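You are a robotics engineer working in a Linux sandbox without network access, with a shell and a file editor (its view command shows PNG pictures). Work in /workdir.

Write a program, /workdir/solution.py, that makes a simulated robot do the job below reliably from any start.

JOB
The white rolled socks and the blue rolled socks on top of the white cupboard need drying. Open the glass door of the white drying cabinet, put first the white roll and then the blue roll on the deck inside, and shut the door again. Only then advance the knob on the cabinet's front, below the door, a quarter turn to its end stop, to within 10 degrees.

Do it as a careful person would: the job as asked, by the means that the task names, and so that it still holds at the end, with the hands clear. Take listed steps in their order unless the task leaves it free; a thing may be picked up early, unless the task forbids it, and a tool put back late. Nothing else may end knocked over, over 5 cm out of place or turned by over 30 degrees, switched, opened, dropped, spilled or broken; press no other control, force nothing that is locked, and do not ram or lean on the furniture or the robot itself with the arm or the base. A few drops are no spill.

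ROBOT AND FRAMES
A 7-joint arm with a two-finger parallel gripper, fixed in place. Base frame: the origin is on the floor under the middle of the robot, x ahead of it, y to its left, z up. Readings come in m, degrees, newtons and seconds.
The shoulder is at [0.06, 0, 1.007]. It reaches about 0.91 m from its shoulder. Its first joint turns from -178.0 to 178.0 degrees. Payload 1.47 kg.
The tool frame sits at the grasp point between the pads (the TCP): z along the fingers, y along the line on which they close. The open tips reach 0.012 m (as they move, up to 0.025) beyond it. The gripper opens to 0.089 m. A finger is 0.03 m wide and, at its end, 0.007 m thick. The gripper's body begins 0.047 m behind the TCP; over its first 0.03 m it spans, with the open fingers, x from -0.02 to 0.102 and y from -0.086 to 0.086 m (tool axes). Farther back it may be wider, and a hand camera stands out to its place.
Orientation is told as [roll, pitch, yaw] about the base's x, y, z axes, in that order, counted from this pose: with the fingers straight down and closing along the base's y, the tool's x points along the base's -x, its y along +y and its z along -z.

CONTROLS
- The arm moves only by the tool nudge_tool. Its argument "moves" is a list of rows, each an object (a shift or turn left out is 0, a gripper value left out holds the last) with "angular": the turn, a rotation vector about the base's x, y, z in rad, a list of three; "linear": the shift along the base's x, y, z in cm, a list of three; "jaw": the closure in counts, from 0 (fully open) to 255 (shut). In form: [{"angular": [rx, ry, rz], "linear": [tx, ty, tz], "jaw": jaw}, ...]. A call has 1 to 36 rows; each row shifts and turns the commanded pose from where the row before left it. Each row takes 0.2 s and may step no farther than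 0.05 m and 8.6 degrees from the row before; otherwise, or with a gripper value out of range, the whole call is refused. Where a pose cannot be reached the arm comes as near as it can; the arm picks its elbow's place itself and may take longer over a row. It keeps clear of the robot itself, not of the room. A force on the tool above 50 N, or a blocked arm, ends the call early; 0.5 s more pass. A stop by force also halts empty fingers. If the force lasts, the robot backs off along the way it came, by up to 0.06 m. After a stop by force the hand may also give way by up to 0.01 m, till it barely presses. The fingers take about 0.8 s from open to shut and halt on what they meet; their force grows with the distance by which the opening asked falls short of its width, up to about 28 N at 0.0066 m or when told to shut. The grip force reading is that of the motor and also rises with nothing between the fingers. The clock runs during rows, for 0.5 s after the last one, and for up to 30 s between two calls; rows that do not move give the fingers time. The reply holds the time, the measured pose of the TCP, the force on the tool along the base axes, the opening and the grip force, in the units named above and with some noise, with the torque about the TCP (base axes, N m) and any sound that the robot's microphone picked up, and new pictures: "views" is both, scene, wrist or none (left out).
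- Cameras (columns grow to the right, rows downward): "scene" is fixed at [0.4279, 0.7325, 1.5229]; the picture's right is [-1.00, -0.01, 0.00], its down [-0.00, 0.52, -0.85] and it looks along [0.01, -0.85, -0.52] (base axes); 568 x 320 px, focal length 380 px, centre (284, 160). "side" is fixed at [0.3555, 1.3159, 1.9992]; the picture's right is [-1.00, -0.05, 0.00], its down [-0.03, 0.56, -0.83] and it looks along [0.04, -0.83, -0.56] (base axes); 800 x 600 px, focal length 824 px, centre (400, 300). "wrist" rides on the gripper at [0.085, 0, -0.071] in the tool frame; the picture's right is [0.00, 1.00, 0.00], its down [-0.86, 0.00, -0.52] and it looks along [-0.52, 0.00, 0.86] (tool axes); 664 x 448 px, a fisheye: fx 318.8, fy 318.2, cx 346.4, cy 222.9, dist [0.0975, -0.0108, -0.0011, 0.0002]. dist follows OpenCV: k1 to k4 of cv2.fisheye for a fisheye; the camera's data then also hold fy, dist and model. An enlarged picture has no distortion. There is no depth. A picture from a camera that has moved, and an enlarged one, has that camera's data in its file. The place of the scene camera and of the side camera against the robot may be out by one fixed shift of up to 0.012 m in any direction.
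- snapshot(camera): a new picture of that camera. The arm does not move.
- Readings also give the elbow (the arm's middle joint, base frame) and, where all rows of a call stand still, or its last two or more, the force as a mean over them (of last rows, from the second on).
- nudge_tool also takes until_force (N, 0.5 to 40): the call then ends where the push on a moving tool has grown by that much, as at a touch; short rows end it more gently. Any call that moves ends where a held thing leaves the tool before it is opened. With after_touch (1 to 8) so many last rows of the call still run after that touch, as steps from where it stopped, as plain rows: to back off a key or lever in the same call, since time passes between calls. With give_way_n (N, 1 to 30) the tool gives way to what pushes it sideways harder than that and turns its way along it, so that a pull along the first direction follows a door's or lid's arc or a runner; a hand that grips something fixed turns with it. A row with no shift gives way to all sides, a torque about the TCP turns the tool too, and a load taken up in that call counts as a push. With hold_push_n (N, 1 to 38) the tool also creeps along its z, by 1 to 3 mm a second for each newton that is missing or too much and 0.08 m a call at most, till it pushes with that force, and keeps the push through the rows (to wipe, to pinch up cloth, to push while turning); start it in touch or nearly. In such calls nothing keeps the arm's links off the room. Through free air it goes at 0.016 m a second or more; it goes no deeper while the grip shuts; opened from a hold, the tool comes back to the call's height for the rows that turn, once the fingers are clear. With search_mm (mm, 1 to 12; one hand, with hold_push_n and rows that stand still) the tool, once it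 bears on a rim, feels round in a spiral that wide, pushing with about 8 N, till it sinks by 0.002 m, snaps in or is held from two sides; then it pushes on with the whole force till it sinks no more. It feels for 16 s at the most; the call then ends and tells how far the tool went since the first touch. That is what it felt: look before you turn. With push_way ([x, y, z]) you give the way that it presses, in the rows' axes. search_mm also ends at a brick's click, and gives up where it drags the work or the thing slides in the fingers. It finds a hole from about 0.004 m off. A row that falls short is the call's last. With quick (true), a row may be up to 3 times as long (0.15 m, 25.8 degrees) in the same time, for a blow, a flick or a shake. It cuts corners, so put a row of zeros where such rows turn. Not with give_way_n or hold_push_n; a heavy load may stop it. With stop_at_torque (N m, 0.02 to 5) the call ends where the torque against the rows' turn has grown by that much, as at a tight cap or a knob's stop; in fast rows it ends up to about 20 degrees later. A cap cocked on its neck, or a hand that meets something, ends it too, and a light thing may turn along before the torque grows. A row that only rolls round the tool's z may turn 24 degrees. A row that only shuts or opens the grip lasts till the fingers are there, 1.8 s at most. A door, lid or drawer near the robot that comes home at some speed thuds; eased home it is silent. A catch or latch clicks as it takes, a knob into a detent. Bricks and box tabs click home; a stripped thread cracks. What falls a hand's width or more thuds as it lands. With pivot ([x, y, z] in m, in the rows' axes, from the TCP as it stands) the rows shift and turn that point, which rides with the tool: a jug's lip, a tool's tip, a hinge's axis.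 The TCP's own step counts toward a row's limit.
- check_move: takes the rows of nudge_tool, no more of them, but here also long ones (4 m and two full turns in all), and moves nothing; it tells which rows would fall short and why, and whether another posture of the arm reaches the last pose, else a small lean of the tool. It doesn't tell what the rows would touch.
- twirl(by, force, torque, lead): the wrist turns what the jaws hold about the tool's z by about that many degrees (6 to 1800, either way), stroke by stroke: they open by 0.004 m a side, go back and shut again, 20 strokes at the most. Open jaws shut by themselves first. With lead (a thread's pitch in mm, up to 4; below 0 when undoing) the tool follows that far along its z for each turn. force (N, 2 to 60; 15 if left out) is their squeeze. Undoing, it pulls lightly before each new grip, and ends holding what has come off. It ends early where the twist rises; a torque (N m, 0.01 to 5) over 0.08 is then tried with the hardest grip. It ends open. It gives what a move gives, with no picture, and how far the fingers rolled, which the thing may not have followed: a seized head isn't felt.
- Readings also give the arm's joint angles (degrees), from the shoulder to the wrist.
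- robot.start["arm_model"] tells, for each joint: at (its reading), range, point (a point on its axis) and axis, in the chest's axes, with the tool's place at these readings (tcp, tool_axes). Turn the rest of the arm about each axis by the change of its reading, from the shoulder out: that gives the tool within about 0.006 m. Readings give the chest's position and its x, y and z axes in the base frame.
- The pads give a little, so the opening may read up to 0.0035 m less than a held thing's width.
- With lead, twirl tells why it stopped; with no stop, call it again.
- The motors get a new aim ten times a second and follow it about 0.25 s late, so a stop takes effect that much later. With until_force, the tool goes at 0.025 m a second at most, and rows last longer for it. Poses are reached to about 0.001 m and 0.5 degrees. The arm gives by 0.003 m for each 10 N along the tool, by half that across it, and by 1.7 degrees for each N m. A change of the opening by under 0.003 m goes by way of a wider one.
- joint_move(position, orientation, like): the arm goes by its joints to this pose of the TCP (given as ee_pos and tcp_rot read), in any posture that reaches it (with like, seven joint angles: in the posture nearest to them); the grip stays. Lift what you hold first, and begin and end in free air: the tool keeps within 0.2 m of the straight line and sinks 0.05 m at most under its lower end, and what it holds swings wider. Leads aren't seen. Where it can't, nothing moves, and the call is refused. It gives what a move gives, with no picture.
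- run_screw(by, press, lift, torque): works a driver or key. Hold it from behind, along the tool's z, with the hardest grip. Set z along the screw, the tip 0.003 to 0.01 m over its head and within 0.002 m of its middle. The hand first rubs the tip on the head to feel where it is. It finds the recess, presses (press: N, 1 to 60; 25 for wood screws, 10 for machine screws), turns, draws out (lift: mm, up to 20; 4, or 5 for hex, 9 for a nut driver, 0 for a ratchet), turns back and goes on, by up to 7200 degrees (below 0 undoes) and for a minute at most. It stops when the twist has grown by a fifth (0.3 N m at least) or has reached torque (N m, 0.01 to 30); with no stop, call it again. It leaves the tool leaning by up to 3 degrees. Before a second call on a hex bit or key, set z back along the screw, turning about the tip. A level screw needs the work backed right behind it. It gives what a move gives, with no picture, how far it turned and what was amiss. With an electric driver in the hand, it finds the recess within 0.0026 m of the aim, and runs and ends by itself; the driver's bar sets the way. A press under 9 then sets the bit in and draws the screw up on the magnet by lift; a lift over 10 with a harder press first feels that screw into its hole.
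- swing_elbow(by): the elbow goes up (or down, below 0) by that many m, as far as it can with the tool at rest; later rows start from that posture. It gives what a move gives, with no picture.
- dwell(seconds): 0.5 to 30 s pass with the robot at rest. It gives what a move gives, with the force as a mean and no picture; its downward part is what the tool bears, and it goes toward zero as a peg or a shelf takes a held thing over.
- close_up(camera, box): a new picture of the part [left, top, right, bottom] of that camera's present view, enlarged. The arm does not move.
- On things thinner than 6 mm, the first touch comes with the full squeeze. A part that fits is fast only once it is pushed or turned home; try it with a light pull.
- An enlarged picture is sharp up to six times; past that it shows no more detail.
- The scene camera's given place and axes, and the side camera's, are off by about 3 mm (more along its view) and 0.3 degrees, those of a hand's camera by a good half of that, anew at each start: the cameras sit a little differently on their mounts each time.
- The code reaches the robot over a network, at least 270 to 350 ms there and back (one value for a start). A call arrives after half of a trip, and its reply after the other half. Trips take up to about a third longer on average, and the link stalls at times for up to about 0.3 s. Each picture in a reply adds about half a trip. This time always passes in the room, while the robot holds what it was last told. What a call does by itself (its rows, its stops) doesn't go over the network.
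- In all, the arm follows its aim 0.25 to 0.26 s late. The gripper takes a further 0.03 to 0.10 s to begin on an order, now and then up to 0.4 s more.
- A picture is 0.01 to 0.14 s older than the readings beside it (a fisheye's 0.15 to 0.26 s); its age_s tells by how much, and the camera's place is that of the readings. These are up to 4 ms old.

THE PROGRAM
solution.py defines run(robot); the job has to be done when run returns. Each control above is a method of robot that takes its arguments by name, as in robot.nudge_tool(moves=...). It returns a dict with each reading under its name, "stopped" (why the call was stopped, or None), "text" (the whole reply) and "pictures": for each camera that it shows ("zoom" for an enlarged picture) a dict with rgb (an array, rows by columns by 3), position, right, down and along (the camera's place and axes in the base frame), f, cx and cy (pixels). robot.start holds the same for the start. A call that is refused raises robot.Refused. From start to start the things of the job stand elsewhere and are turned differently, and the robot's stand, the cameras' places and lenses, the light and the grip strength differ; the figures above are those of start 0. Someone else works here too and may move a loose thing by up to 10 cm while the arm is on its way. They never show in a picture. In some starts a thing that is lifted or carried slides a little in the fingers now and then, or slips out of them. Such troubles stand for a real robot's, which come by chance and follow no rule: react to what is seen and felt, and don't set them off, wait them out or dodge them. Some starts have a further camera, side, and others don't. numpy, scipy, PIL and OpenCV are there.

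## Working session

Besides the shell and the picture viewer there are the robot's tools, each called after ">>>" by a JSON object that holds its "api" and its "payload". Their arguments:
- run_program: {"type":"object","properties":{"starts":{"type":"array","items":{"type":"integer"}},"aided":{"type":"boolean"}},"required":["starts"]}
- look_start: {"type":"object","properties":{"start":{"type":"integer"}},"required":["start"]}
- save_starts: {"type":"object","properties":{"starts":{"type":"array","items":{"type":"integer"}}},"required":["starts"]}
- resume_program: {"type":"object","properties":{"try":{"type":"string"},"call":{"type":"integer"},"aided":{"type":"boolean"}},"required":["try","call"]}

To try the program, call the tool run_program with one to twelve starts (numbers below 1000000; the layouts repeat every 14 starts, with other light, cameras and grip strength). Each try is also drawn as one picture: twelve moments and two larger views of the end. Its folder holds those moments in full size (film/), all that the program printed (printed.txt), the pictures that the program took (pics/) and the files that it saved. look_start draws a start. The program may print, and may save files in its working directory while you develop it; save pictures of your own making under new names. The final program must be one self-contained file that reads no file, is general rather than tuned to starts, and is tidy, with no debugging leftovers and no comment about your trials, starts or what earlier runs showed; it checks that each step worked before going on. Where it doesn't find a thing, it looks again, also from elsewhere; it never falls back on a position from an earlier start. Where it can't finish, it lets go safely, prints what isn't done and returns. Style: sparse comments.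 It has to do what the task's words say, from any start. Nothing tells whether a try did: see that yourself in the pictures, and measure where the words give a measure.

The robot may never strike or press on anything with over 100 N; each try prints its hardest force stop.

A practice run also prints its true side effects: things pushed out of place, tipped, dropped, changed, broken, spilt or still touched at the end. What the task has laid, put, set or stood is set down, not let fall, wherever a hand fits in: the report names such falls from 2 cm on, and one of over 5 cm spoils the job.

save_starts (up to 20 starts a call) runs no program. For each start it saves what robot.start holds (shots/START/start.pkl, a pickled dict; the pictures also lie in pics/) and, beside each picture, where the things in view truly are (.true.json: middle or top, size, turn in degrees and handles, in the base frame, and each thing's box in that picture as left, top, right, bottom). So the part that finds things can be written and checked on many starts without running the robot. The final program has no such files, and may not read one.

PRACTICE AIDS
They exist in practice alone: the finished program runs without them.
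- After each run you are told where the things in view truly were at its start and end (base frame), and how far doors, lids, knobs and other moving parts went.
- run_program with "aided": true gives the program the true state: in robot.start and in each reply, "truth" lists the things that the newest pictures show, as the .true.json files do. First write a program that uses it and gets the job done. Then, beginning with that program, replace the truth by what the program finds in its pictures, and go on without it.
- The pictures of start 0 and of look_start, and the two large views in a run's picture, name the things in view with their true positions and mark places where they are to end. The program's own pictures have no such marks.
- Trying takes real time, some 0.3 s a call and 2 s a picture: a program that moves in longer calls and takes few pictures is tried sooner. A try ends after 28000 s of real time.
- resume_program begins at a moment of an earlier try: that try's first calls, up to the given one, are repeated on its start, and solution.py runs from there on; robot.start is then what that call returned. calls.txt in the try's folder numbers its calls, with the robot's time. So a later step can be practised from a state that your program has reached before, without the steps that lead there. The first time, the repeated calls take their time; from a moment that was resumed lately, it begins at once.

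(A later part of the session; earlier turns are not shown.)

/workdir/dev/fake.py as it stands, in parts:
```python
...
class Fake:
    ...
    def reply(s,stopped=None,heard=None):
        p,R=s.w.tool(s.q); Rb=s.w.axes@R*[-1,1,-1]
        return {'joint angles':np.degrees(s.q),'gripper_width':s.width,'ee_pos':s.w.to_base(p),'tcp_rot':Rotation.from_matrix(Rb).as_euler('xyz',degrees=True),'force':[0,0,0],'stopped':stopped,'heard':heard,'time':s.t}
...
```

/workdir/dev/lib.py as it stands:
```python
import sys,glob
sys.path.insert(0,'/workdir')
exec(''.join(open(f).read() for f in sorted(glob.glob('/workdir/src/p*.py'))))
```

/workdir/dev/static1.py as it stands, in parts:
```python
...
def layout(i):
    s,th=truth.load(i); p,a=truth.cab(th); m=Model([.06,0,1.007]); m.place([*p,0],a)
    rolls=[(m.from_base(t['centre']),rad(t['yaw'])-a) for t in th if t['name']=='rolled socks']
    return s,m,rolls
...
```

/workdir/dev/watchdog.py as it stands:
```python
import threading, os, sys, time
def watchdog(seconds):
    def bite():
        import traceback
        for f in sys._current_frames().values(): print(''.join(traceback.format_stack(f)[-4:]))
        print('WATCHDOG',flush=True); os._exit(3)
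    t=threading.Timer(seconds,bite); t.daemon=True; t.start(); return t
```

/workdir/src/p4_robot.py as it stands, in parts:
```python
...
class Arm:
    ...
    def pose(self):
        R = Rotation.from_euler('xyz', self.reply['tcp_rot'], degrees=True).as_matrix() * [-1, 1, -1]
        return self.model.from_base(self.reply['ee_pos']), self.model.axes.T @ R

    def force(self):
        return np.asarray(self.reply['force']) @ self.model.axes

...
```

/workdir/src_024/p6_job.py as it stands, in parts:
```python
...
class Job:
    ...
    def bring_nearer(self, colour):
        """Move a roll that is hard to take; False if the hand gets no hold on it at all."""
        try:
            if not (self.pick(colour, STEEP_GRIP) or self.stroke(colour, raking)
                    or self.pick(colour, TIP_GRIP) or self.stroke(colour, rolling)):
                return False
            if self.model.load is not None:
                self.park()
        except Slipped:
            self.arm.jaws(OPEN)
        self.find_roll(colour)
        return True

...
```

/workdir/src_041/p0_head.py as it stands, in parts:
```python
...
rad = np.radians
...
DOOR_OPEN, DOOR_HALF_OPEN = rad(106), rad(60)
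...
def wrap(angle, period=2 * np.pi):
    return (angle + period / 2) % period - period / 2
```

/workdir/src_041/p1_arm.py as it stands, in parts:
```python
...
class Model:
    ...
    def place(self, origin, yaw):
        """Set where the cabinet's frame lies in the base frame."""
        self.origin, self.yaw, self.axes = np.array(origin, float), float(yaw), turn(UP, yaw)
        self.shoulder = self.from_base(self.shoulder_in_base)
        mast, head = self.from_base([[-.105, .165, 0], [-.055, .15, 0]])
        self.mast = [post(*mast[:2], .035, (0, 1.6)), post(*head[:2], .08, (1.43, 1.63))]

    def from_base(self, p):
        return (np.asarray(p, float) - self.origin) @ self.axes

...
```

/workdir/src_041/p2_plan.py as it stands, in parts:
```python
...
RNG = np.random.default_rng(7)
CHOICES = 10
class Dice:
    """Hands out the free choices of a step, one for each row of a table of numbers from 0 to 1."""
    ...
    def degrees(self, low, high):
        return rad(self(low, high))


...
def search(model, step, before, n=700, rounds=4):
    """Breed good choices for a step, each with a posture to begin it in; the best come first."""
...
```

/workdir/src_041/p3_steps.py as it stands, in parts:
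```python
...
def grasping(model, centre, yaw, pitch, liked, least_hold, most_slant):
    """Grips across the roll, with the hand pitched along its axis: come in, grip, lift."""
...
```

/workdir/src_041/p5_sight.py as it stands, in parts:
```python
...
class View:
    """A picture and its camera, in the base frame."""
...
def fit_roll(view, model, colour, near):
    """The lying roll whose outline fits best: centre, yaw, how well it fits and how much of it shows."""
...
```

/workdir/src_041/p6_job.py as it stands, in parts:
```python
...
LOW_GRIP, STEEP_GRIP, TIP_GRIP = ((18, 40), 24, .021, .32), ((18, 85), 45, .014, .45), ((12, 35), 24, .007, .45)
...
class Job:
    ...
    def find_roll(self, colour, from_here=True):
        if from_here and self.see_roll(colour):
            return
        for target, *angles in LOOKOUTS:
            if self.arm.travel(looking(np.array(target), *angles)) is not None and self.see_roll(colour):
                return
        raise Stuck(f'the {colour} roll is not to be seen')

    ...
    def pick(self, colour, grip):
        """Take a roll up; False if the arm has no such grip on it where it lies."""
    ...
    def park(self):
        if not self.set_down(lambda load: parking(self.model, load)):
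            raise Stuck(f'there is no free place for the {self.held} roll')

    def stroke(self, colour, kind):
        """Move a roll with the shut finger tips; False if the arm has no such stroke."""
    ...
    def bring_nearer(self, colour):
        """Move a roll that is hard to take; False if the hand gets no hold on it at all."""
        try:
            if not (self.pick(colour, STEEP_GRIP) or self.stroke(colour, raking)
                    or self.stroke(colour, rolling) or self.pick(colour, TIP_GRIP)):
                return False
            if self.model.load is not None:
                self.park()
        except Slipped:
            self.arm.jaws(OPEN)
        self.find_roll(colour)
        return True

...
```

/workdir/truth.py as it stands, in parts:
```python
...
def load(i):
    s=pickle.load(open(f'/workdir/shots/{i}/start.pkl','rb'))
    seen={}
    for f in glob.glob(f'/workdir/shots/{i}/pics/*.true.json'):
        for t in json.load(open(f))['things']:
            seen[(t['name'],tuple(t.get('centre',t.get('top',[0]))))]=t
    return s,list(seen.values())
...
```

View /workdir/runs/041_start247/film.png

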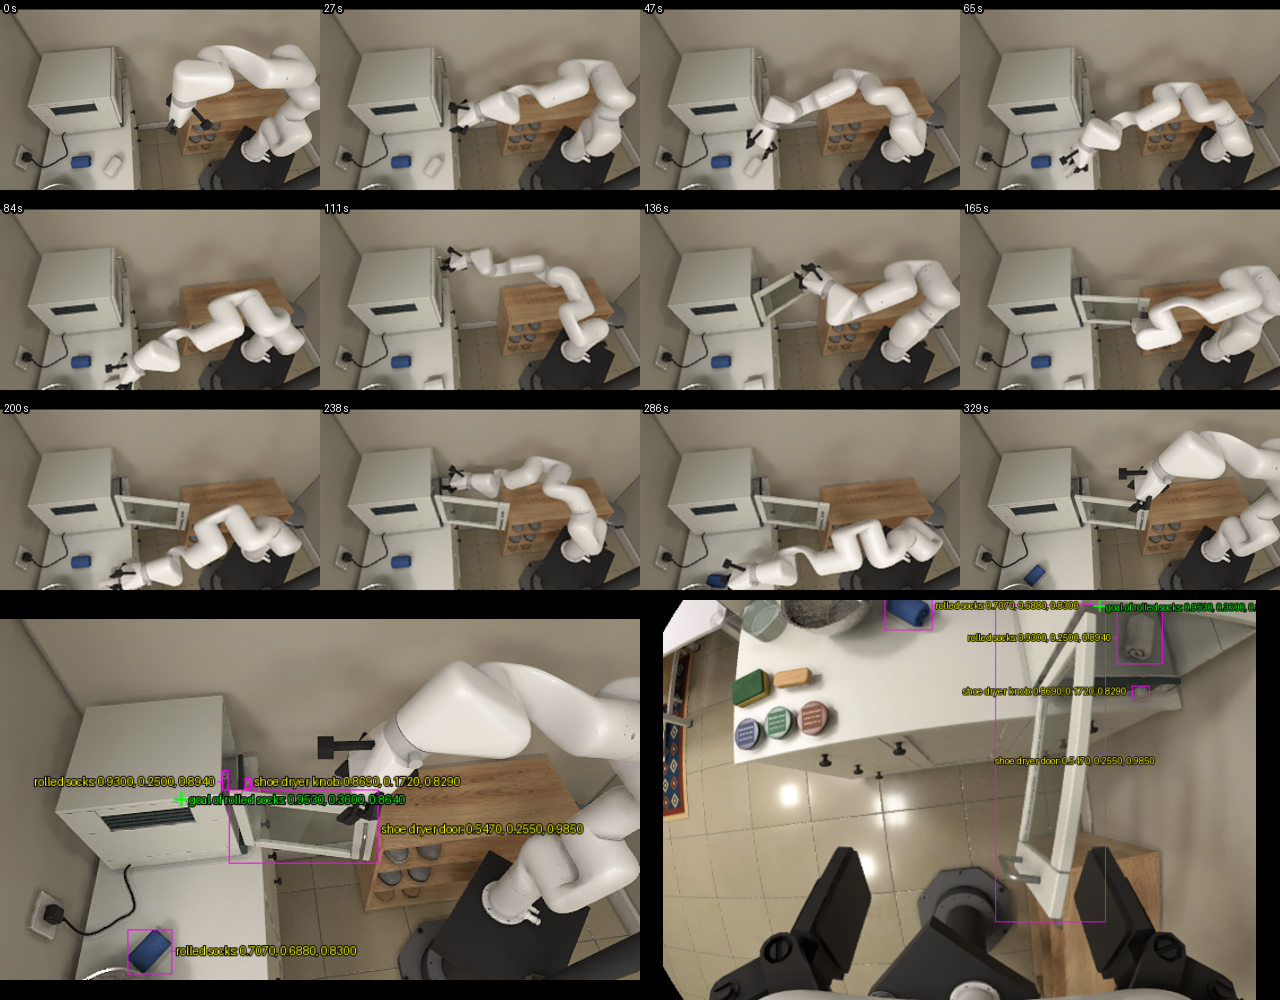

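```bash
cd /workdir; cat runs/041_start247/calls.txt | tr '\n' ';'; echo; ls runs/041_start247/pics | grep png | tr '\n' ' '; cat /tmp/crop.py; cat /tmp/fake2.txt
```

```text
1 12.2 s nudge_tool;2 17.2 s nudge_tool;3 21.1 s nudge_tool;4 21.5 s snapshot;5 27.5 s nudge_tool;6 29.7 s nudge_tool;7 30.1 s snapshot;8 31.5 s close_up;9 32.2 s snapshot;10 33.0 s close_up;11 35.8 s nudge_tool;12 42.4 s nudge_tool;13 47.1 s nudge_tool;14 47.4 s snapshot;15 48.8 s close_up;16 53.9 s nudge_tool;17 54.3 s snapshot;18 57.1 s nudge_tool;19 58.9 s nudge_tool;20 65.1 s nudge_tool;21 70.0 s nudge_tool;22 72.5 s nudge_tool;23 76.8 s nudge_tool;24 79.0 s nudge_tool;25 80.7 s dwell;26 82.2 s nudge_tool;27 84.4 s nudge_tool;28 84.8 s snapshot;29 86.1 s close_up;30 89.3 s nudge_tool;31 96.4 s nudge_tool;32 102.1 s nudge_tool;33 106.1 s nudge_tool;34 106.5 s snapshot;35 111.0 s nudge_tool;36 112.5 s nudge_tool;37 115.2 s nudge_tool;38 117.8 s nudge_tool;39 120.6 s nudge_tool;40 123.3 s nudge_tool;41 124.8 s nudge_tool;42 126.3 s nudge_tool;43 127.7 s nudge_tool;44 128.1 s snapshot;45 129.4 s nudge_tool;46 136.4 s nudge_tool;47 141.4 s nudge_tool;48 146.3 s nudge_tool;49 150.1 s nudge_tool;50 150.4 s snapshot;51 154.2 s nudge_tool;52 155.7 s nudge_tool;53 158.4 s nudge_tool;54 161.8 s nudge_tool;55 164.6 s nudge_tool;56 166.1 s nudge_tool;57 168.4 s nudge_tool;58 169.9 s nudge_tool;59 170.3 s snapshot;60 172.0 s nudge_tool;61 178.5 s nudge_tool;62 183.5 s nudge_tool;63 187.8 s nudge_tool;64 188.1 s snapshot;65 189.6 s close_up;66 194.8 s nudge_tool;67 195.1 s snapshot;68 197.7 s nudge_tool;69 199.5 s nudge_tool;70 205.6 s nudge_tool;71 210.5 s nudge_tool;72 215.4 s nudge_tool;73 219.5 s nudge_tool;74 226.0 s nudge_tool;75 228.2 s nudge_tool;76 229.9 s dwell;77 231.4 s nudge_tool;78 234.2 s nudge_tool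;79 234.8 s snapshot;80 236.3 s close_up;81 237.9 s nudge_tool;82 244.8 s nudge_tool;83 249.6 s nudge_tool;84 254.4 s nudge_tool;85 258.1 s nudge_tool;86 258.6 s snapshot;87 259.5 s close_up;88 264.7 s nudge_tool;89 265.0 s snapshot;90 267.3 s nudge_tool;91 267.8 s snapshot;92 268.5 s close_up;93 270.0 s nudge_tool;94 271.3 s nudge_tool;95 274.9 s nudge_tool;96 275.9 s nudge_tool;97 282.1 s nudge_tool;98 285.7 s nudge_tool;99 289.6 s nudge_tool;100 293.2 s nudge_tool;101 301.4 s nudge_tool;102 303.3 s nudge_tool;103 305.1 s nudge_tool;104 307.1 s nudge_tool;105 307.5 s snapshot;106 308.2 s close_up;107 309.6 s nudge_tool;108 310.9 s nudge_tool;109 313.0 s nudge_tool;110 314.1 s nudge_tool;111 316.1 s nudge_tool;112 316.6 s snapshot;113 317.4 s close_up;114 323.9 s nudge_tool;115 328.4 s nudge_tool;
000_scene.png 000_side.png 000_wrist.png 006_wrist.png 010_wrist.png 011_zoom.png 012_wrist.png 013_zoom.png 019_wrist.png 021_zoom.png 024_wrist.png 040_wrist.png 041_zoom.png 048_wrist.png 061_wrist.png 069_wrist.png 080_wrist.png 086_wrist.png 088_zoom.png 090_wrist.png 105_wrist.png 106_zoom.png 114_wrist.png 115_zoom.png 117_wrist.png 119_wrist.png 120_zoom.png 136_wrist.png 137_zoom.png 143_wrist.png 144_zoom.png from PIL import Image,ImageDraw
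import sys
d=sys.argv[1]; fs=sys.argv[2:]
W=Image.new('RGB',(664*3,448*((len(fs)+2)//3)))
for i,f in enumerate(fs):
    im=Image.open(f'{d}/pics/{f}.png').convert('RGB').resize((664,448)); ImageDraw.Draw(im).text((10,10),f,fill=(255,255,0)); W.paste(im,(664*(i%3),448*(i//3)))
W.resize((W.width*3//4,W.height*3//4)).save('/workdir/t.png')
15 [-0.534  0.4  ] 0 [0.008 0.224] -64 [0.129 0.157] -8 t 347 cpu 47 least 0.011 [ 0.068 -0.232  0.911] n 2 len 2.95 noroute 5 noway 0 
22 [-0.384  0.4  ] 0 [0.009 0.219] 19 [0.153 0.21 ] 54 t 399 cpu 41 least 0.001 [ 0.083 -0.122  0.91 ] n 3 len 3.47 noroute 4 noway 2 
28 [-0.402  0.442] -45 [0.006 0.07 ] -31 [0.141 0.152] 57 t 388 cpu 37 least 0.001 [ 0.069 -0.209  0.907] n 3 len 3.76 noroute 4 noway 4 
35 [-0.602  0.392] -45 [0.029 0.344] -26 [0.105 0.225] -72 t 398 cpu 37 least 0.001 [ 0.076 -0.085  0.909] n 6 len 4.39 noroute 0 noway 16 Stopped: there is no free way to the knob. Not done: turn the knob.
40 [-0.352  0.308] 45 [0.011 0.259] 76 [0.086 0.155] 18 t 353 cpu 41 least 0.007 [0.109 0.092 1.365] n 2 len 2.85 noroute 4 noway 0 
50 [-0.552  0.442] -45 [0.175 0.125] 26 [0.012 0.219] -18 t 39 cpu 8 least 0.059 [-0.079  0.24   1.114] n 0 len 0.00 noroute 0 noway 6 Stopped: there is no free way to the handle. Not done: open the door; put the white roll on the deck; put the blue roll on the deck; shut the door; turn the knob.
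59 [-0.594  0.34 ] 90 [0.068 0.11 ] -61 [0.001 0.342] -71 t 363 cpu 60 least 0.006 [-0.252  0.091  1.283] n 2 len 3.13 noroute 7 noway 0 
60 [-0.352  0.442] -45 [0.099 0.341] 88 [0.071 0.149] 32 t 613 cpu 76 least 0.003 [ 0.064 -0.185  0.909] n 16 len 5.08 noroute 0 noway 45 Stopped: the blue roll does not get onto the deck. Not done: put the blue roll on the deck; shut the door; turn the knob.
62 [-0.502  0.392] -45 [0.052 0.26 ] 77 [0.079 0.111] 38 t 400 cpu 44 least 0.001 [ 0.082 -0.14   0.923] n 3 len 3.81 noroute 4 noway 2 
```

```bash
cd /workdir; python /tmp/crop.py runs/041_start247 114_wrist 117_wrist 119_wrist 120_zoom 136_wrist 143_wrist
```

```text
(no output)
```

View /workdir/t.png

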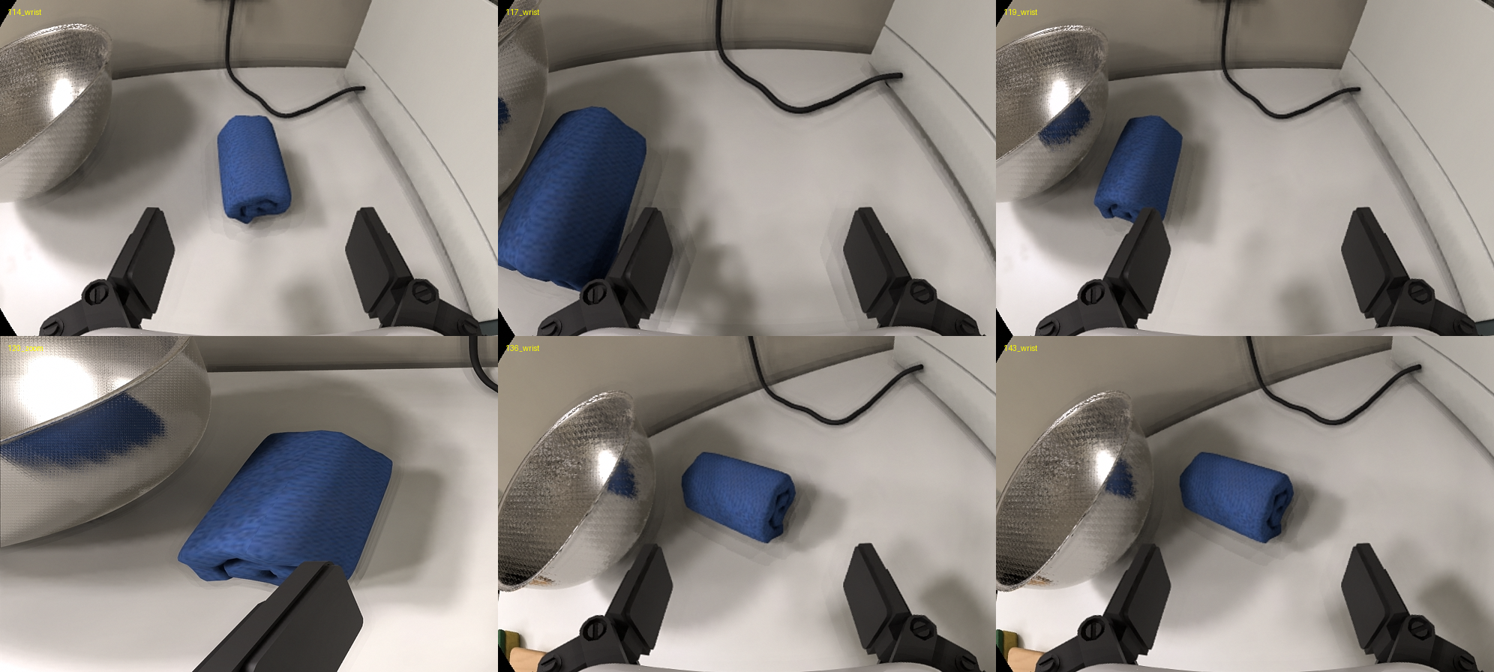

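```bash
cd /workdir; cat runs/041_start247/pics/120_zoom.json; echo; cat dev/static1.py; ls dev; cat dev/t_resume.py | head -60; cat dev/variant.txt
```

```text
{"position": [0.6173, 0.5666, 1.0067], "right": [0.5428, -0.8336, 0.1021], "down": [-0.654, -0.4958, -0.5713], "along": [0.5269, 0.2433, -0.8144], "f": 632.5, "cx": 722.4, "cy": 331.6, "age_s": 0.198}
from lib import *
import truth,time
np.set_printoptions(precision=3,suppress=True,linewidth=200)
def layout(i):
    s,th=truth.load(i); p,a=truth.cab(th); m=Model([.06,0,1.007]); m.place([*p,0],a)
    rolls=[(m.from_base(t['centre']),rad(t['yaw'])-a) for t in th if t['name']=='rolled socks']
    return s,m,rolls
if __name__=='__main__':
  for i in range(14):
    t0=time.time(); s,m,rolls=layout(i); m.rolls=dict(enumerate(rolls))
    if i==0: print(m.to_base(m.tool(rad(s['joint angles']))[0]),s['ee_pos'])
    def rep(m,o):
        w,Q,sc=postures(m,o); return f'{len(w):3d}/{sc[0]*1000:4.0f}' if len(w) else '  ---   '
    out=f'L{i:2d} look '+rep(m,look_options(m,np.array([0,-.17,.93]),(.3,.42),(-45,15),(15,50)))
    out+=' knob '+rep(m.but(width=KNOB_OPENING,knob_in_the_way=False),knob_options(rad(96)))
    for d in (90,100,108):
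        md=m.but(door=rad(d)); out+=f'\n    door{d:3d} '+rep(m.but(width=DOOR_WIDTH),door_options(0,rad(d)))
        for k,(c,y) in enumerate(rolls):
            o=grasp_options(md.without(k),c,y,(18,68)); out+=f' | roll{k} {len(o.P):4d} '+rep(md.without(k),cheapest(o,600))
        for dn in (25,40,55):
            R=aim(0,rad(dn)); load=carried(np.array([-.012,0,.008]),R,np.zeros(3),0.)
            out+=f' | deck{dn} '+rep(md.but(load=load,width=.075),deck_options(load,UP@R,True))
    print(out,round(time.time()-t0,1),flush=True)
avg1.py
bowl1.py
bowl2.py
bowl3.py
cam0.py
carry.py
carve.py
carve2.py
coarse1.py
data.py
dbg32.py
dbg33.py
dbg34.py
door1.py
door2.py
fake.py
fine1.py
heard.py
heard2.py
kin0.py
lay.py
lay2.py
lib.py
log.py
mc.py
mc2.py
mc3.py
mont.py
ortho.py
ov1.py
ov2.py
ov3.py
overlay.py
rake0.py
roll1.py
roll2.py
route1.py
seq1.py
shape1.py
slides.py
static1.py
sum.py
sw0.py
t_creep.py
t_data1.py
t_drag.py
t_nip.py
t_peek.py
t_peek2.py
t_phys1.py
t_rake.py
t_resume.py
t_roll.py
t_sweep.py
t_wall.py
tail.py
tex1.py
variant.txt
wall0.py
watchdog.py
wd.py
wd1.py
wd2.py
wd3.py
wd4.py
wd5.py
why.py
why11.py
why12.py
why120.py
why206.py
why219.py

# resume: place the cabinet from the truth, then go on from a given step
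def _resume_run(robot):
    V=eval(open('/workdir/dev/variant.txt').read())
    robot.start.setdefault('arm_model',{'point':[[.06,0,0]]})
    job=Job(robot); m=job.model; th=robot.start['truth']
    d=[t for t in th if t['name']=='shoe dryer door'][0]
    m.place([*d['pivot'][:2],0],rad(V['yaw'])); m.door=rad(d['now']); m.rolls={k:(np.array([*c[:2],c[3] if len(c)>3 else .8295]),rad(c[2])) for k,c in V['rolls'].items()}
    exec(V['do'],globals(),{'job':job})
run=_resume_run
[dict(behind=-.012),dict(behind=-.018),dict(behind=-.012,len=.025),dict(behind=-.012,roll=60),dict(behind=-.018,roll=60),dict(behind=-.006),dict(behind=0)]
```

```bash
cd /workdir/dev; cat why219.py; cat > why247.py <<'E'
from static1 import *
import json
from PIL import Image
s,m,rolls=layout(9)
print(m.shoulder,rolls)
def view(n):
    j=json.load(open(f'/workdir/runs/041_start247/pics/{n}.json')); j['rgb']=np.array(Image.open(f'/workdir/runs/041_start247/pics/{n}.png').convert('RGB')); return View(j)
for n,near in ('115_zoom',[.21,.17,.8295]),('120_zoom',[.21,.26,.8295]),('137_zoom',[.24,.24,.8295]):
    c,y,f,sh=fit_roll(view(n),m,'blue',np.array(near)); print(n,c,np.degrees(y),f,sh,np.linalg.norm(c-m.shoulder))
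    if n=='120_zoom': C,Y=c,y
m.door=DOOR_OPEN; m.rolls={}
for name,g in ('low',LOW_GRIP),('steep',STEEP_GRIP),('tip',TIP_GRIP):
    st=grasping(m,C,Y,*g); t=RNG.random((50000,CHOICES)); w=st(Dice(t)); ok=np.isfinite(w.cost)
    print(name,'geom',ok.sum(),[len(search(m,st,m)[0]) for _ in range(4)])
E
OMP_NUM_THREADS=1 timeout 300 python why247.py
```

```text
from mc2 import *
import lib; G=vars(lib)
s,m,_=layout(9); y=rad(-2); m.door=DOOR_OPEN
for v in (.285,.2):
  for D in (.95,.955,.9585,.963,.967):
    c=np.array([m.shoulder[0]+np.sqrt(D*D-.1775**2-(v-m.shoulder[1])**2),v,.8295]); row=f'{v} {D:.4f}'
    for reach,hold in ((.904,.005),(.906,.005),(.904,.002),(.906,.002)):
        G['REACH']=reach
        st=grasping(m,c,y,(12,35),24,hold,.45); t=RNG.random((20000,CHOICES)); k=np.isfinite(st(Dice(t)).cost).sum()
        row+=f' | {k:4d} '+''.join(str(int(len(search(m,st,m.but(rolls={0:(c,y)}))[0])>0)) for _ in range(3))
    print(row,flush=True)
[-0.702  0.207  1.007] [(array([0.059, 0.219, 0.83 ]), np.float64(-2.2165681500327983)), (array([0.214, 0.173, 0.83 ]), np.float64(-3.193952531149623))]
115_zoom [0.213 0.178 0.83 ] -2.5783100780887005 0.9790330151775934 1.0256796 0.9324843717192102
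120_zoom [0.226 0.275 0.83 ] -14.073275842900845 0.9573337626791177 1.0266862 0.9470088939442021
137_zoom [0.238 0.241 0.83 ] 46.4502994189249 0.9829144077542303 1.0262343 0.9574403505755296
low geom 0 [0, 0, 0, 0]
steep geom 0 [0, 0, 0, 0]
tip geom 1182 [50, 50, 50, 50]
```

```bash
cd /workdir; cat dev/t_nip.py; ls runs | awk -F_ '{print $1}' | uniq -c | tr '\n' ' '; for d in runs/03[5-8]*; do echo "== $d"; head -c 900 $d/printed.txt; done 2>/dev/null | head -150
```

```text
def nip_t(model,centre,yaw,V):
    along=yaw+np.pi*(heading(yaw)@(centre-model.shoulder)<0)
    def step(dice):
        deep=dice(*V['deep']); skew=dice.degrees(*V.get('skew',(-5,5)))
        R=aim(along+skew,dice.degrees(*V.get('down',(20,32))))
        corner=centre+np.outer(deep-ROLL_HALF,heading(along))+np.outer(dice(*V.get('high',(.002,.008))),UP)
        p=corner-apply(R,[.015,0,tip_reach(2*ROLL_RADIUS)])
        P=np.concatenate([line(p-.09*R[...,2],p,6),line(p,p-V.get('pull',.02)*heading(along),3)],1)
        return Ways(P,R,np.where(np.linalg.norm(p-model.shoulder,axis=1)<.9062,-3*deep,np.inf),deep=deep)
    return step

def run(robot):
    wd=watchdog(1500); np.set_printoptions(precision=3,suppress=True,linewidth=200)
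    robot.start.setdefault('arm_model',{'point':[[.06,0,0]]})
    job=Job(robot); arm,m=job.arm,job.model
    m.place([.703,.35,0],rad(45)); m.door=rad(106.5)
    def say(tag):
        th=robot.snapshot(camera='wrist')['truth']
        r=sorted([(m.from_base(t['centre']),wrap(rad(t['yaw'])-m.yaw,np.pi),t['tilt']) for t in th if t['name']=='rolled socks'],key=lambda r:-r[0][1])[0]; p,R=arm.pose()
        print(tag,'F',arm.force().round(),'w',m.width,'grip',arm.reply['grip_force'],'reach',round(np.linalg.norm(p-m.shoulder),4),'elbow',round(np.degrees(arm.q[3])),'roll',(r[0]*1000).round().astype(int),round(np.degrees(r[1])),'tilt',r[2],'d',round(np.linalg.norm(r[0]-m.shoulder),3),flush=True)
    job.find_roll('blue')
    for V in eval(open('/workdir/dev/variant.txt').read()):
        arm.jaws(OPEN); c,y=m.rolls['blue']
        w=arm.travel(nip_t(m,c,y,V),m.without('blue'))
        if w is None: print(V,'no way'); continue
        P,R=w.P[0],w.R[0,0]; print(V,'seen',c,'deep',w.facts['deep'],R[:,2])
        arm.move(P[:6],R,until_force=4); say('in'); print('  miss',arm.pose()[0]-P[5]); [(arm.jaws(w_),say(f'shut {w_}')) for w_ in V.get('w',[0])]
        arm.move(P[6:],R,.005); say('pulled'); arm.jaws(OPEN); arm.shift(-.06*R[:,2]); job.find_roll('blue')
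    wd.cancel()
      1 003       1 004       1 005       1 006      12 007      12 008       1 009       1 010       1 011       1 012      12 013       1 014       6 015       6 016       6 017      12 018       1 019       1 020       1 021       1 022       1 023      12 024       1 025       1 026       1 027       1 028       1 029       1 030       1 031       1 032      12 033      12 034       1 035       1 036       1 037       1 038      12 039      12 040      12 041 == runs/035_start219
Traceback (most recent call last):
  File "solution.py", line 1490, in run
    try: _run(Proxy())
         ~~~~^^^^^^^^^
  File "solution.py", line 1406, in _resume_run
    exec(V['do'],globals(),{'job':job})
    ~~~~^^^^^^^^^^^^^^^^^^^^^^^^^^^^^^^
  File "<string>", line 1, in <module>
  File "solution.py", line 1448, in g
    try: r=f(self,*a,**k)
           ~^^^^^^^^^^^^^
  File "solution.py", line 1317, in stow
    raise Stuck(f'the {colour} roll is out of reach')
<run_path>.Stuck: the blue roll is out of reach

== runs/036_start219
{'deep': (0.004, 0.02), 'pull': 0.012} seen [0.237 0.29  0.83 ] deep [0.014] [ 0.882 -0.036 -0.47 ]
in F [-0. -0. -1.] w 0.0886 reach 0.9059 elbow 30 roll [237 285 831] -2 tilt 16 d 0.959
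  miss [0.    0.001 0.   ]
shut F [-1. -1. -0.] w 0.0001 reach 0.9058 elbow 30 roll [261 291 830] -29 tilt 1 d 0.983
pulled F [ 0.  1. -0.] w 0.0001 reach 0.8937 elbow 46 roll [260 290 830] -29 tilt 0 d 0.982
{'deep': (0.0085, 0.009), 'pull': 0.012} no way
{'deep': (0.006, 0.0065), 'pull': 0.012} no way
{'deep': (0.004, 0.0045), 'pull': 0.012} no way
{'deep': (0.002, 0.0025), 'pull': 0.012} no way
{'deep': (0.004, 0.0045), 'pull': 0.012, 'w': 0.044} no way
== runs/037_start219
{'deep': (0.004, 0.02), 'pull': 0.012, 'w': [0.064, 0.06, 0.056, 0.052]} seen [0.237 0.29  0.83 ] deep [0.014] [ 0.882 -0.036 -0.47 ]
in F [-0. -0. -0.] w 0.0886 grip 0.1 reach 0.9054 elbow 31 roll [237 285 831] -2 tilt 16 d 0.959
  miss [-0.     0.     0.001]
shut 0.064 F [ 1. -1. -0.] w 0.064 grip 0.0 reach 0.9055 elbow 31 roll [243 287 831] -7 tilt 13 d 0.965
shut 0.06 F [-0.  1. -1.] w 0.0598 grip 0.2 reach 0.9055 elbow 31 roll [245 288 831] -9 tilt 13 d 0.967
shut 0.056 F [-0. -0.  1.] w 0.0562 grip 2.5 reach 0.9054 elbow 31 roll [246 288 831] -7 tilt 12 d 0.968
shut 0.052 F [-0. -0.  0.] w 0.0533 grip 4.0 reach 0.9053 elbow 31 roll [247 289 831] -6 tilt 12 d 0.969
pulled F [ 1. -0.  1.] w 0.0516 grip 0.2 reach 0.9001 elbow 40 roll [247 286 830] -8 tilt 0 d 0.969
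{'deep': (0.0105, 0.011), 'pull': 0.012, 'w': [0.052]} no way
{'deep': (0.008, 0.0085), 'pull': 0.012, 'w': [0.052]} no w== runs/038_start2
{'behind': -0.012} seen [0.16  0.217 0.83 ]
  over F [-1. -0.  1.] tip [150 217 901] roll [157 216 830] 85 tilt 0
  down F [-0.  1.  0.] tip [148 221 868] roll [157 216 830] 85 tilt 0
  end F [ 0. -0.  0.] tip [106 222 813] roll [162 214 830] 85 tilt 0
  rest F [-0. -0. -0.] tip [ 90 223 882] roll [162 214 830] 85 tilt 0
{'behind': -0.018} seen [0.166 0.214 0.83 ]
  over F [ 0. -1. -0.] tip [148 217 899] roll [162 214 830] 85 tilt 0
  down F [-0.  0. -0.] tip [148 217 866] roll [162 214 830] 85 tilt 0
  end F [1. 1. 3.] tip [109 219 813] roll [164 214 830] 85 tilt 0
  rest F [-0.  1. -1.] tip [ 89 220 881] roll [164 214 830] 85 tilt 0
{'behind': -0.012, 'len': 0.025} seen [0.169 0.214 0.83 ]
  over F [1. 1. 1.] tip [156 214 902] roll [164 214 830] 85 tilt 0
  down F [ 0. -1.  0.] tip [157 216 869] roll [164 214 830] 85 tilt 0
  end F [-1.  1. -1.] tip [132 218 831] roll [184 212 831] 85 
```

```bash
cd /workdir; cat dev/log.py | head -80; cat build.sh; cat > dev/t_tip.py <<'E'

def run(robot):
    wd=watchdog(1500); np.set_printoptions(precision=3,suppress=True,linewidth=200)
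    robot.start.setdefault('arm_model',{'point':[[.06,0,0]]})
    job=Job(robot); arm,m=job.arm,job.model
    d=[t for t in robot.start['truth'] if t['name']=='shoe dryer door']
    m.place([.703,.35,0],rad(45)); m.door=rad(105.7)
    def say(tag):
        th=robot.snapshot(camera='wrist')['truth']
        r=sorted([(m.from_base(t['centre']),wrap(rad(t['yaw'])-m.yaw,np.pi),t['tilt']) for t in th if t['name']=='rolled socks'],key=lambda r:-r[0][1])[0]; p,R=arm.pose()
        print(tag,'F',arm.force().round(),'w',m.width,'grip',arm.reply['grip_force'],'reach',round(np.linalg.norm(p-m.shoulder),4),'roll',(r[0]*1000).round().astype(int),round(np.degrees(r[1])),'tilt',r[2],'d',round(np.linalg.norm(r[0]-m.shoulder),3),flush=True)
    job.find_roll('blue'); say('start'); print(m.rolls)
    j=arm.jaws
    def jaws(w):
        r=j(w); say(f'jaws {w}'); return r
    arm.jaws=jaws
    try:
        ok=job.pick('blue',TIP_GRIP); print('pick',ok,m.load); say('lifted')
        if ok: job.park(); say('parked')
    except (Stuck,Slipped) as e: print('exc',repr(e)); say('end')
    wd.cancel()
E
./build.sh t_tip.py; python -c "import solution"
```

```text
import time,pickle,traceback
_run=run
def run(robot):
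    wd=watchdog(2400); t0=time.time(); np.set_printoptions(precision=3,suppress=True,linewidth=200)
    CALLS=[]; logf=open('log.txt','w'); S={'truth':None,'depth':0,'job':None,'n':0}
    def log(*a): print('  '*S['depth']+' '.join(str(x) for x in a),file=logf,flush=True)
    def short(x):
        if isinstance(x,Ways): return 'way'
        if isinstance(x,View): return 'view'
        if callable(x): return getattr(x,'__qualname__','f').split('.')[0]
        if isinstance(x,Model): return 'm'
        if isinstance(x,(tuple,list)): return '('+' '.join(short(y) for y in x)+')'
        if isinstance(x,(float,np.floating)): return f'{x:.3f}'
        if isinstance(x,np.ndarray) and x.size>7: return 'arr'
        return str(x)
    class Proxy:
        start=robot.start; Refused=robot.Refused
        def __getattr__(self,name):
            def call(**k):
                r=getattr(robot,name)(**k); S['n']+=1; j=S['job']
                CALLS.append((name,k,{a:b for a,b in r.items() if a not in('pictures','text')},j and dict(vars(j.model),rolls=dict(j.model.rolls))))
                if name=='snapshot' and 'truth' in r and j:
                    m=j.model; out=[]; p,R=j.arm.pose()
                    for t in r['truth']:
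                        if t['name']=='rolled socks':
                            c=m.from_base(t['centre']); out.append(f"roll {c} {np.degrees(wrap(rad(t['yaw'])-m.yaw,np.pi)):.0f}"+(f" TOOL {(c-p)@R} axis {heading(rad(t['yaw'])-m.yaw)@R}" if m.load is not None and np.linalg.norm(c-p)<.08 else ''))
                        elif 'now' in t: out.append(f"{t['name'].split()[-1]} {t['now']}")
                    log('#',S['n'],'truth',' | '.join(out))
                if name in('nudge_tool','dwell'):
                    F=np.linalg.norm(r['force']); snd=[l for l in r['text'].split('\n') if 'ound' in l or 'thud' in l]
                    if r['stopped'] or F>12 or snd: log('#',S['n'],'t',r['time'],'F',round(F,1),'w',r['gripper_width'],r['stopped'],snd)
                return r
            return call
    def trace(cls,name,enter=True):
        f=getattr(cls,name)
        def g(self,*a,**k):
            if cls is Job: S['job']=self
            if enter: log(name,*map(short,a),'@',S['n']); S['depth']+=1
            try: r=f(self,*a,**k)
            except Exception as e: log('!!',name,repr(e)); raise
            finally: S['depth']-=enter
            m=self.model; extra=''
            if name in('see_roll',) and r: extra=short(m.rolls[a[0]][0])+f' {np.degrees(m.rolls[a[0]][1]):.0f}'
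            if name=='pick' and r: extra='load '+short(m.load); self.look()
            if name=='travel' and r is not None:
                extra='q '+str(np.degrees(self.q).round().astype(int))
                if m.load is not None: S['job'].look()
            if name=='guide': extra=f'F {self.force()}'
            if name=='find_cabinet' and 'truth' in robot.start:
                d=[t for t in robot.start['truth'] if t['name']=='shoe dryer door']
                if d: extra='hinge err '+short(m.from_base([*d[0]['pivot'][:2],0]))+f' yaw {np.degrees(m.yaw):.2f}'
            if r is not None or extra or name=='travel': log('->',name,*([] if enter else map(short,a)),'=',short(r),extra)
            return r
        setattr(cls,name,g)
    for n in 'find_cabinet find_roll swing_door pick set_down park bring_nearer prepare stow turn_knob withdraw stroke make_ready measure_cabinet shut_door'.split():
        if hasattr(Job,n): trace(Job,n)
    for n in 'see_roll see_door see_knob between_fingers can_take can_move'.split():
        if hasattr(Job,n): trace(Job,n,False)
    for n in 'travel guide jaws'.split(): trace(Arm,n,False)
    G=globals()
    def ftrace(name,show):
        f=G[name]
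        def g(*a,**k):
            r=f(*a,**k); s=show(a,r)
            if s: log('.',name,s)
            return r
        G[name]=g
    ftrace('door_angle',lambda a,r:f'{np.degrees(r[0]):.1f} {r[1]:.1f}')
    ftrace('cabinet_pose',lambda a,r:short(r))
    ftrace('cabinet_guesses',lambda a,r:short(r[:3]))
    ftrace('carried',lambda a,r:'raw '+short((a[2]-a[0])@a[1])+short(heading(a[3])@a[1]))
    ftrace('plan',lambda a,r:'NO ROUTE' if r is None else '')
    ftrace('search',lambda a,r:'NO WAY' if not len(r[0]) else '')
    ftrace('fit_roll',lambda a,r:short(r) if a[0].fisheye is None or sys._getframe(2).f_code.co_name=='between_fingers' else '')
    f0=Arm.follow
    def follow(self,P,R):
        r=f0(self,P,R)
        if not r: log('. follow broke off')
#!/bin/bash
cd /workdir; cat src/p*.py > solution.py
if [ -n "$1" ]; then cat dev/watchdog.py >> solution.py; for f in "$@"; do cat dev/$f >> solution.py; done; fi
python -m py_compile solution.py && rm -rf __pycache__
```

>>> {"api": "resume_program", "payload": {"try": "041_start247", "call": 92, "aided": true}}

```text
start 247: the program ran to its end; ended at 336 s after 35 calls; force stops 0; side effects: none; picture: runs/042_start247/film.png
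truly, at the start (base frame, m): shoe dryer door middle [0.836, 0.225, 0.985], turned to 0.0 degrees (shut 0.0, open 110.0); rolled socks middle [0.59, 0.547, 0.83], turned -82.0 degrees; rolled socks middle [0.732, 0.623, 0.83], turned -138.0 degrees; shoe dryer knob middle [0.869, 0.172, 0.829], turned to 0.0 degrees (shut 0.0, open 90.0)
truly, at the end (base frame, m): shoe dryer door middle [0.547, 0.255, 0.985], turned to 105.7 degrees (shut 0.0, open 110.0); rolled socks middle [0.93, 0.25, 0.894], turned -161.0 degrees; rolled socks middle [0.531, 0.599, 0.833], turned -145.0 degrees; shoe dryer knob middle [0.869, 0.172, 0.829], turned to 0.0 degrees (shut 0.0, open 90.0); brown polish lid middle [0.384, 0.697, 0.819], turned -45.0 degrees; brown shoe polish tin middle [0.384, 0.697, 0.81], turned -45.0 degrees; nail brush middle [0.424, 0.806, 0.817], turned -51.0 degrees; neutral polish lid middle [0.325, 0.768, 0.819], turned -45.0 degrees; neutral shoe polish tin middle [0.325, 0.768, 0.81], turned -45.0 degrees; rinsing bowl middle [0.622, 0.835, 0.853], turned -45.0 degrees; black polish lid middle [0.254, 0.827, 0.819], turned -45.0 degrees; black shoe polish tin middle [0.254, 0.827, 0.81], turned -45.0 degrees; top left shoe care cupboard drawer middle [0.415, 0.811, 0.63], slid to 0.0 (shut 0.0, open 0.348); sponge middle [0.339, 0.905, 0.816]; shoe drying cabinet cord middle [0.873, 0.687, 0.825]
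truly, parts that move: shoe dryer door turns from 0 (shut) to 110 (open) degrees: 0 at the start, 0 to 105.7 on the way, 105.7 at the end; shoe dryer knob turns from 0 (shut) to 90 (open) degrees: 0 at the start, 0 to 0 on the way, 0 at the end; top left shoe care cupboard drawer slides from 0 (shut) to 348 (open) mm: 0 at the start, 0 to 0 on the way, 0 at the end; shoe care cupboard door turns from 0 (shut) to 108 (open) degrees: 0 at the start, 0 to 0 on the way, 0 at the end; top right shoe care cupboard drawer slides from 0 (shut) to 348 (open) mm: 0 at the start, 0 to 0 on the way, 0 at the end
start F [-0.  1. -0.] w 0.0886 grip 0.1 reach 0.829 roll [218 265 833] -13 tilt 48 d 0.938
{'blue': (array([0.224, 0.274, 0.83 ]), np.float64(-0.28125))}
jaws 0.0886 F [ 0.  0. -0.] w 0.0886 grip 0.1 reach 0.829 roll [218 265 833] -13 tilt 48 d 0.938
jaws 0.0886 F [1. 0. 0.] w 0.0886 grip 0.1 reach 0.8344 roll [218 265 833] -13 tilt 48 d 0.938
jaws 0.0886 F [ 0.  0. -1.] w 0.0886 grip 0.2 reach 0.8102 roll [218 265 833] -13 tilt 48 d 0.938
jaws 0 F [-1.  1.  1.] w 0.0462 grip 21.6 reach 0.8957 roll [223 269 833] -15 tilt 47 d 0.943
pick True (array([0.019, 0.005, 0.05 ]), array([0.436, 0.122, 0.892]))
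lifted F [ 0.  0. -0.] w 0.039 grip 25.1 reach 0.8468 roll [185 267 892] -15 tilt 47 d 0.896
jaws 0.078 F [ 0. -0. -1.] w 0.0782 grip 0.0 reach 0.7324 roll [ 54 298 833] -10 tilt 48 d 0.781
parked F [ 0. -0.  0.] w 0.0782 grip 0.1 reach 0.6915 roll [ 54 298 833] -10 tilt 48 d 0.781
```

```bash
cd /workdir; python - <<'E'
p='src/p6_job.py'; s=open(p).read()
s=s.replace('''                    or self.stroke(colour, rolling) or self.pick(colour, TIP_GRIP)):''','''                    or self.pick(colour, TIP_GRIP) or self.stroke(colour, rolling)):''')
open(p,'w').write(s)
E
diff -r src src_041; ./build.sh log.py; cat /tmp/fake2.txt | tail -8; python -c "print([s for s in range(500,545) if s%14 in (6,9,10,13)])"; cat dev/sum.py
```

```text
diff -r src/p6_job.py src_041/p6_job.py
235c235
<                     or self.pick(colour, TIP_GRIP) or self.stroke(colour, rolling)):
---
>                     or self.stroke(colour, rolling) or self.pick(colour, TIP_GRIP)):
28 [-0.402  0.442] -45 [0.006 0.07 ] -31 [0.141 0.152] 57 t 388 cpu 37 least 0.001 [ 0.069 -0.209  0.907] n 3 len 3.76 noroute 4 noway 4 
35 [-0.602  0.392] -45 [0.029 0.344] -26 [0.105 0.225] -72 t 398 cpu 37 least 0.001 [ 0.076 -0.085  0.909] n 6 len 4.39 noroute 0 noway 16 Stopped: there is no free way to the knob. Not done: turn the knob.
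40 [-0.352  0.308] 45 [0.011 0.259] 76 [0.086 0.155] 18 t 353 cpu 41 least 0.007 [0.109 0.092 1.365] n 2 len 2.85 noroute 4 noway 0 
50 [-0.552  0.442] -45 [0.175 0.125] 26 [0.012 0.219] -18 t 39 cpu 8 least 0.059 [-0.079  0.24   1.114] n 0 len 0.00 noroute 0 noway 6 Stopped: there is no free way to the handle. Not done: open the door; put the white roll on the deck; put the blue roll on the deck; shut the door; turn the knob.
59 [-0.594  0.34 ] 90 [0.068 0.11 ] -61 [0.001 0.342] -71 t 363 cpu 60 least 0.006 [-0.252  0.091  1.283] n 2 len 3.13 noroute 7 noway 0 
60 [-0.352  0.442] -45 [0.099 0.341] 88 [0.071 0.149] 32 t 613 cpu 76 least 0.003 [ 0.064 -0.185  0.909] n 16 len 5.08 noroute 0 noway 45 Stopped: the blue roll does not get onto the deck. Not done: put the blue roll on the deck; shut the door; turn the knob.
62 [-0.502  0.392] -45 [0.052 0.26 ] 77 [0.079 0.111] 38 t 400 cpu 44 least 0.001 [ 0.082 -0.14   0.923] n 3 len 3.81 noroute 4 noway 2 
87 [-0.394  0.29 ] 90 [0.087 0.181] -56 [0.054 0.328] -89 t 341 cpu 44 least 0.002 [ 0.043 -0.115  0.926] n 2 len 3.31 noroute 6 noway 0 
[500, 503, 510, 513, 514, 517, 524, 527, 528, 531, 538, 541, 542]
import sys,glob,re,pickle,numpy as np
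for d in sorted(glob.glob(f'/workdir/runs/{sys.argv[1]}_start*'),key=lambda d:int(d.split('start')[-1])):
    try: t=open(d+'/log.txt').read()
    except OSError: print(d,'no log'); continue
    n=int(d.split('start')[-1]); c=lambda k:t.count(k)
    h=re.search(r'hinge err (.*)',t); F=[float(x) for x in re.findall(r' F ([\d.]+) w',t)]
    print(f"{n:6d} L{n%14:<2d} {h.group(1) if h else ''} noroute {c('NO ROUTE')} noway {c('NO WAY')} broke {c('broke off')} grasp {c('travel grasping')} swing {c('travel swinging')} stow {c('travel stowing')} park {c('travel parking')} knob {c('travel turning')} looks {c('travel looking')} slip {c('travel Slipped')+c('!! pick Slipped')} unseen {len(re.findall('see_roll [a-z]+ = False',t))} Fmax {max(F+[0])} {t.splitlines()[-1]}")
```

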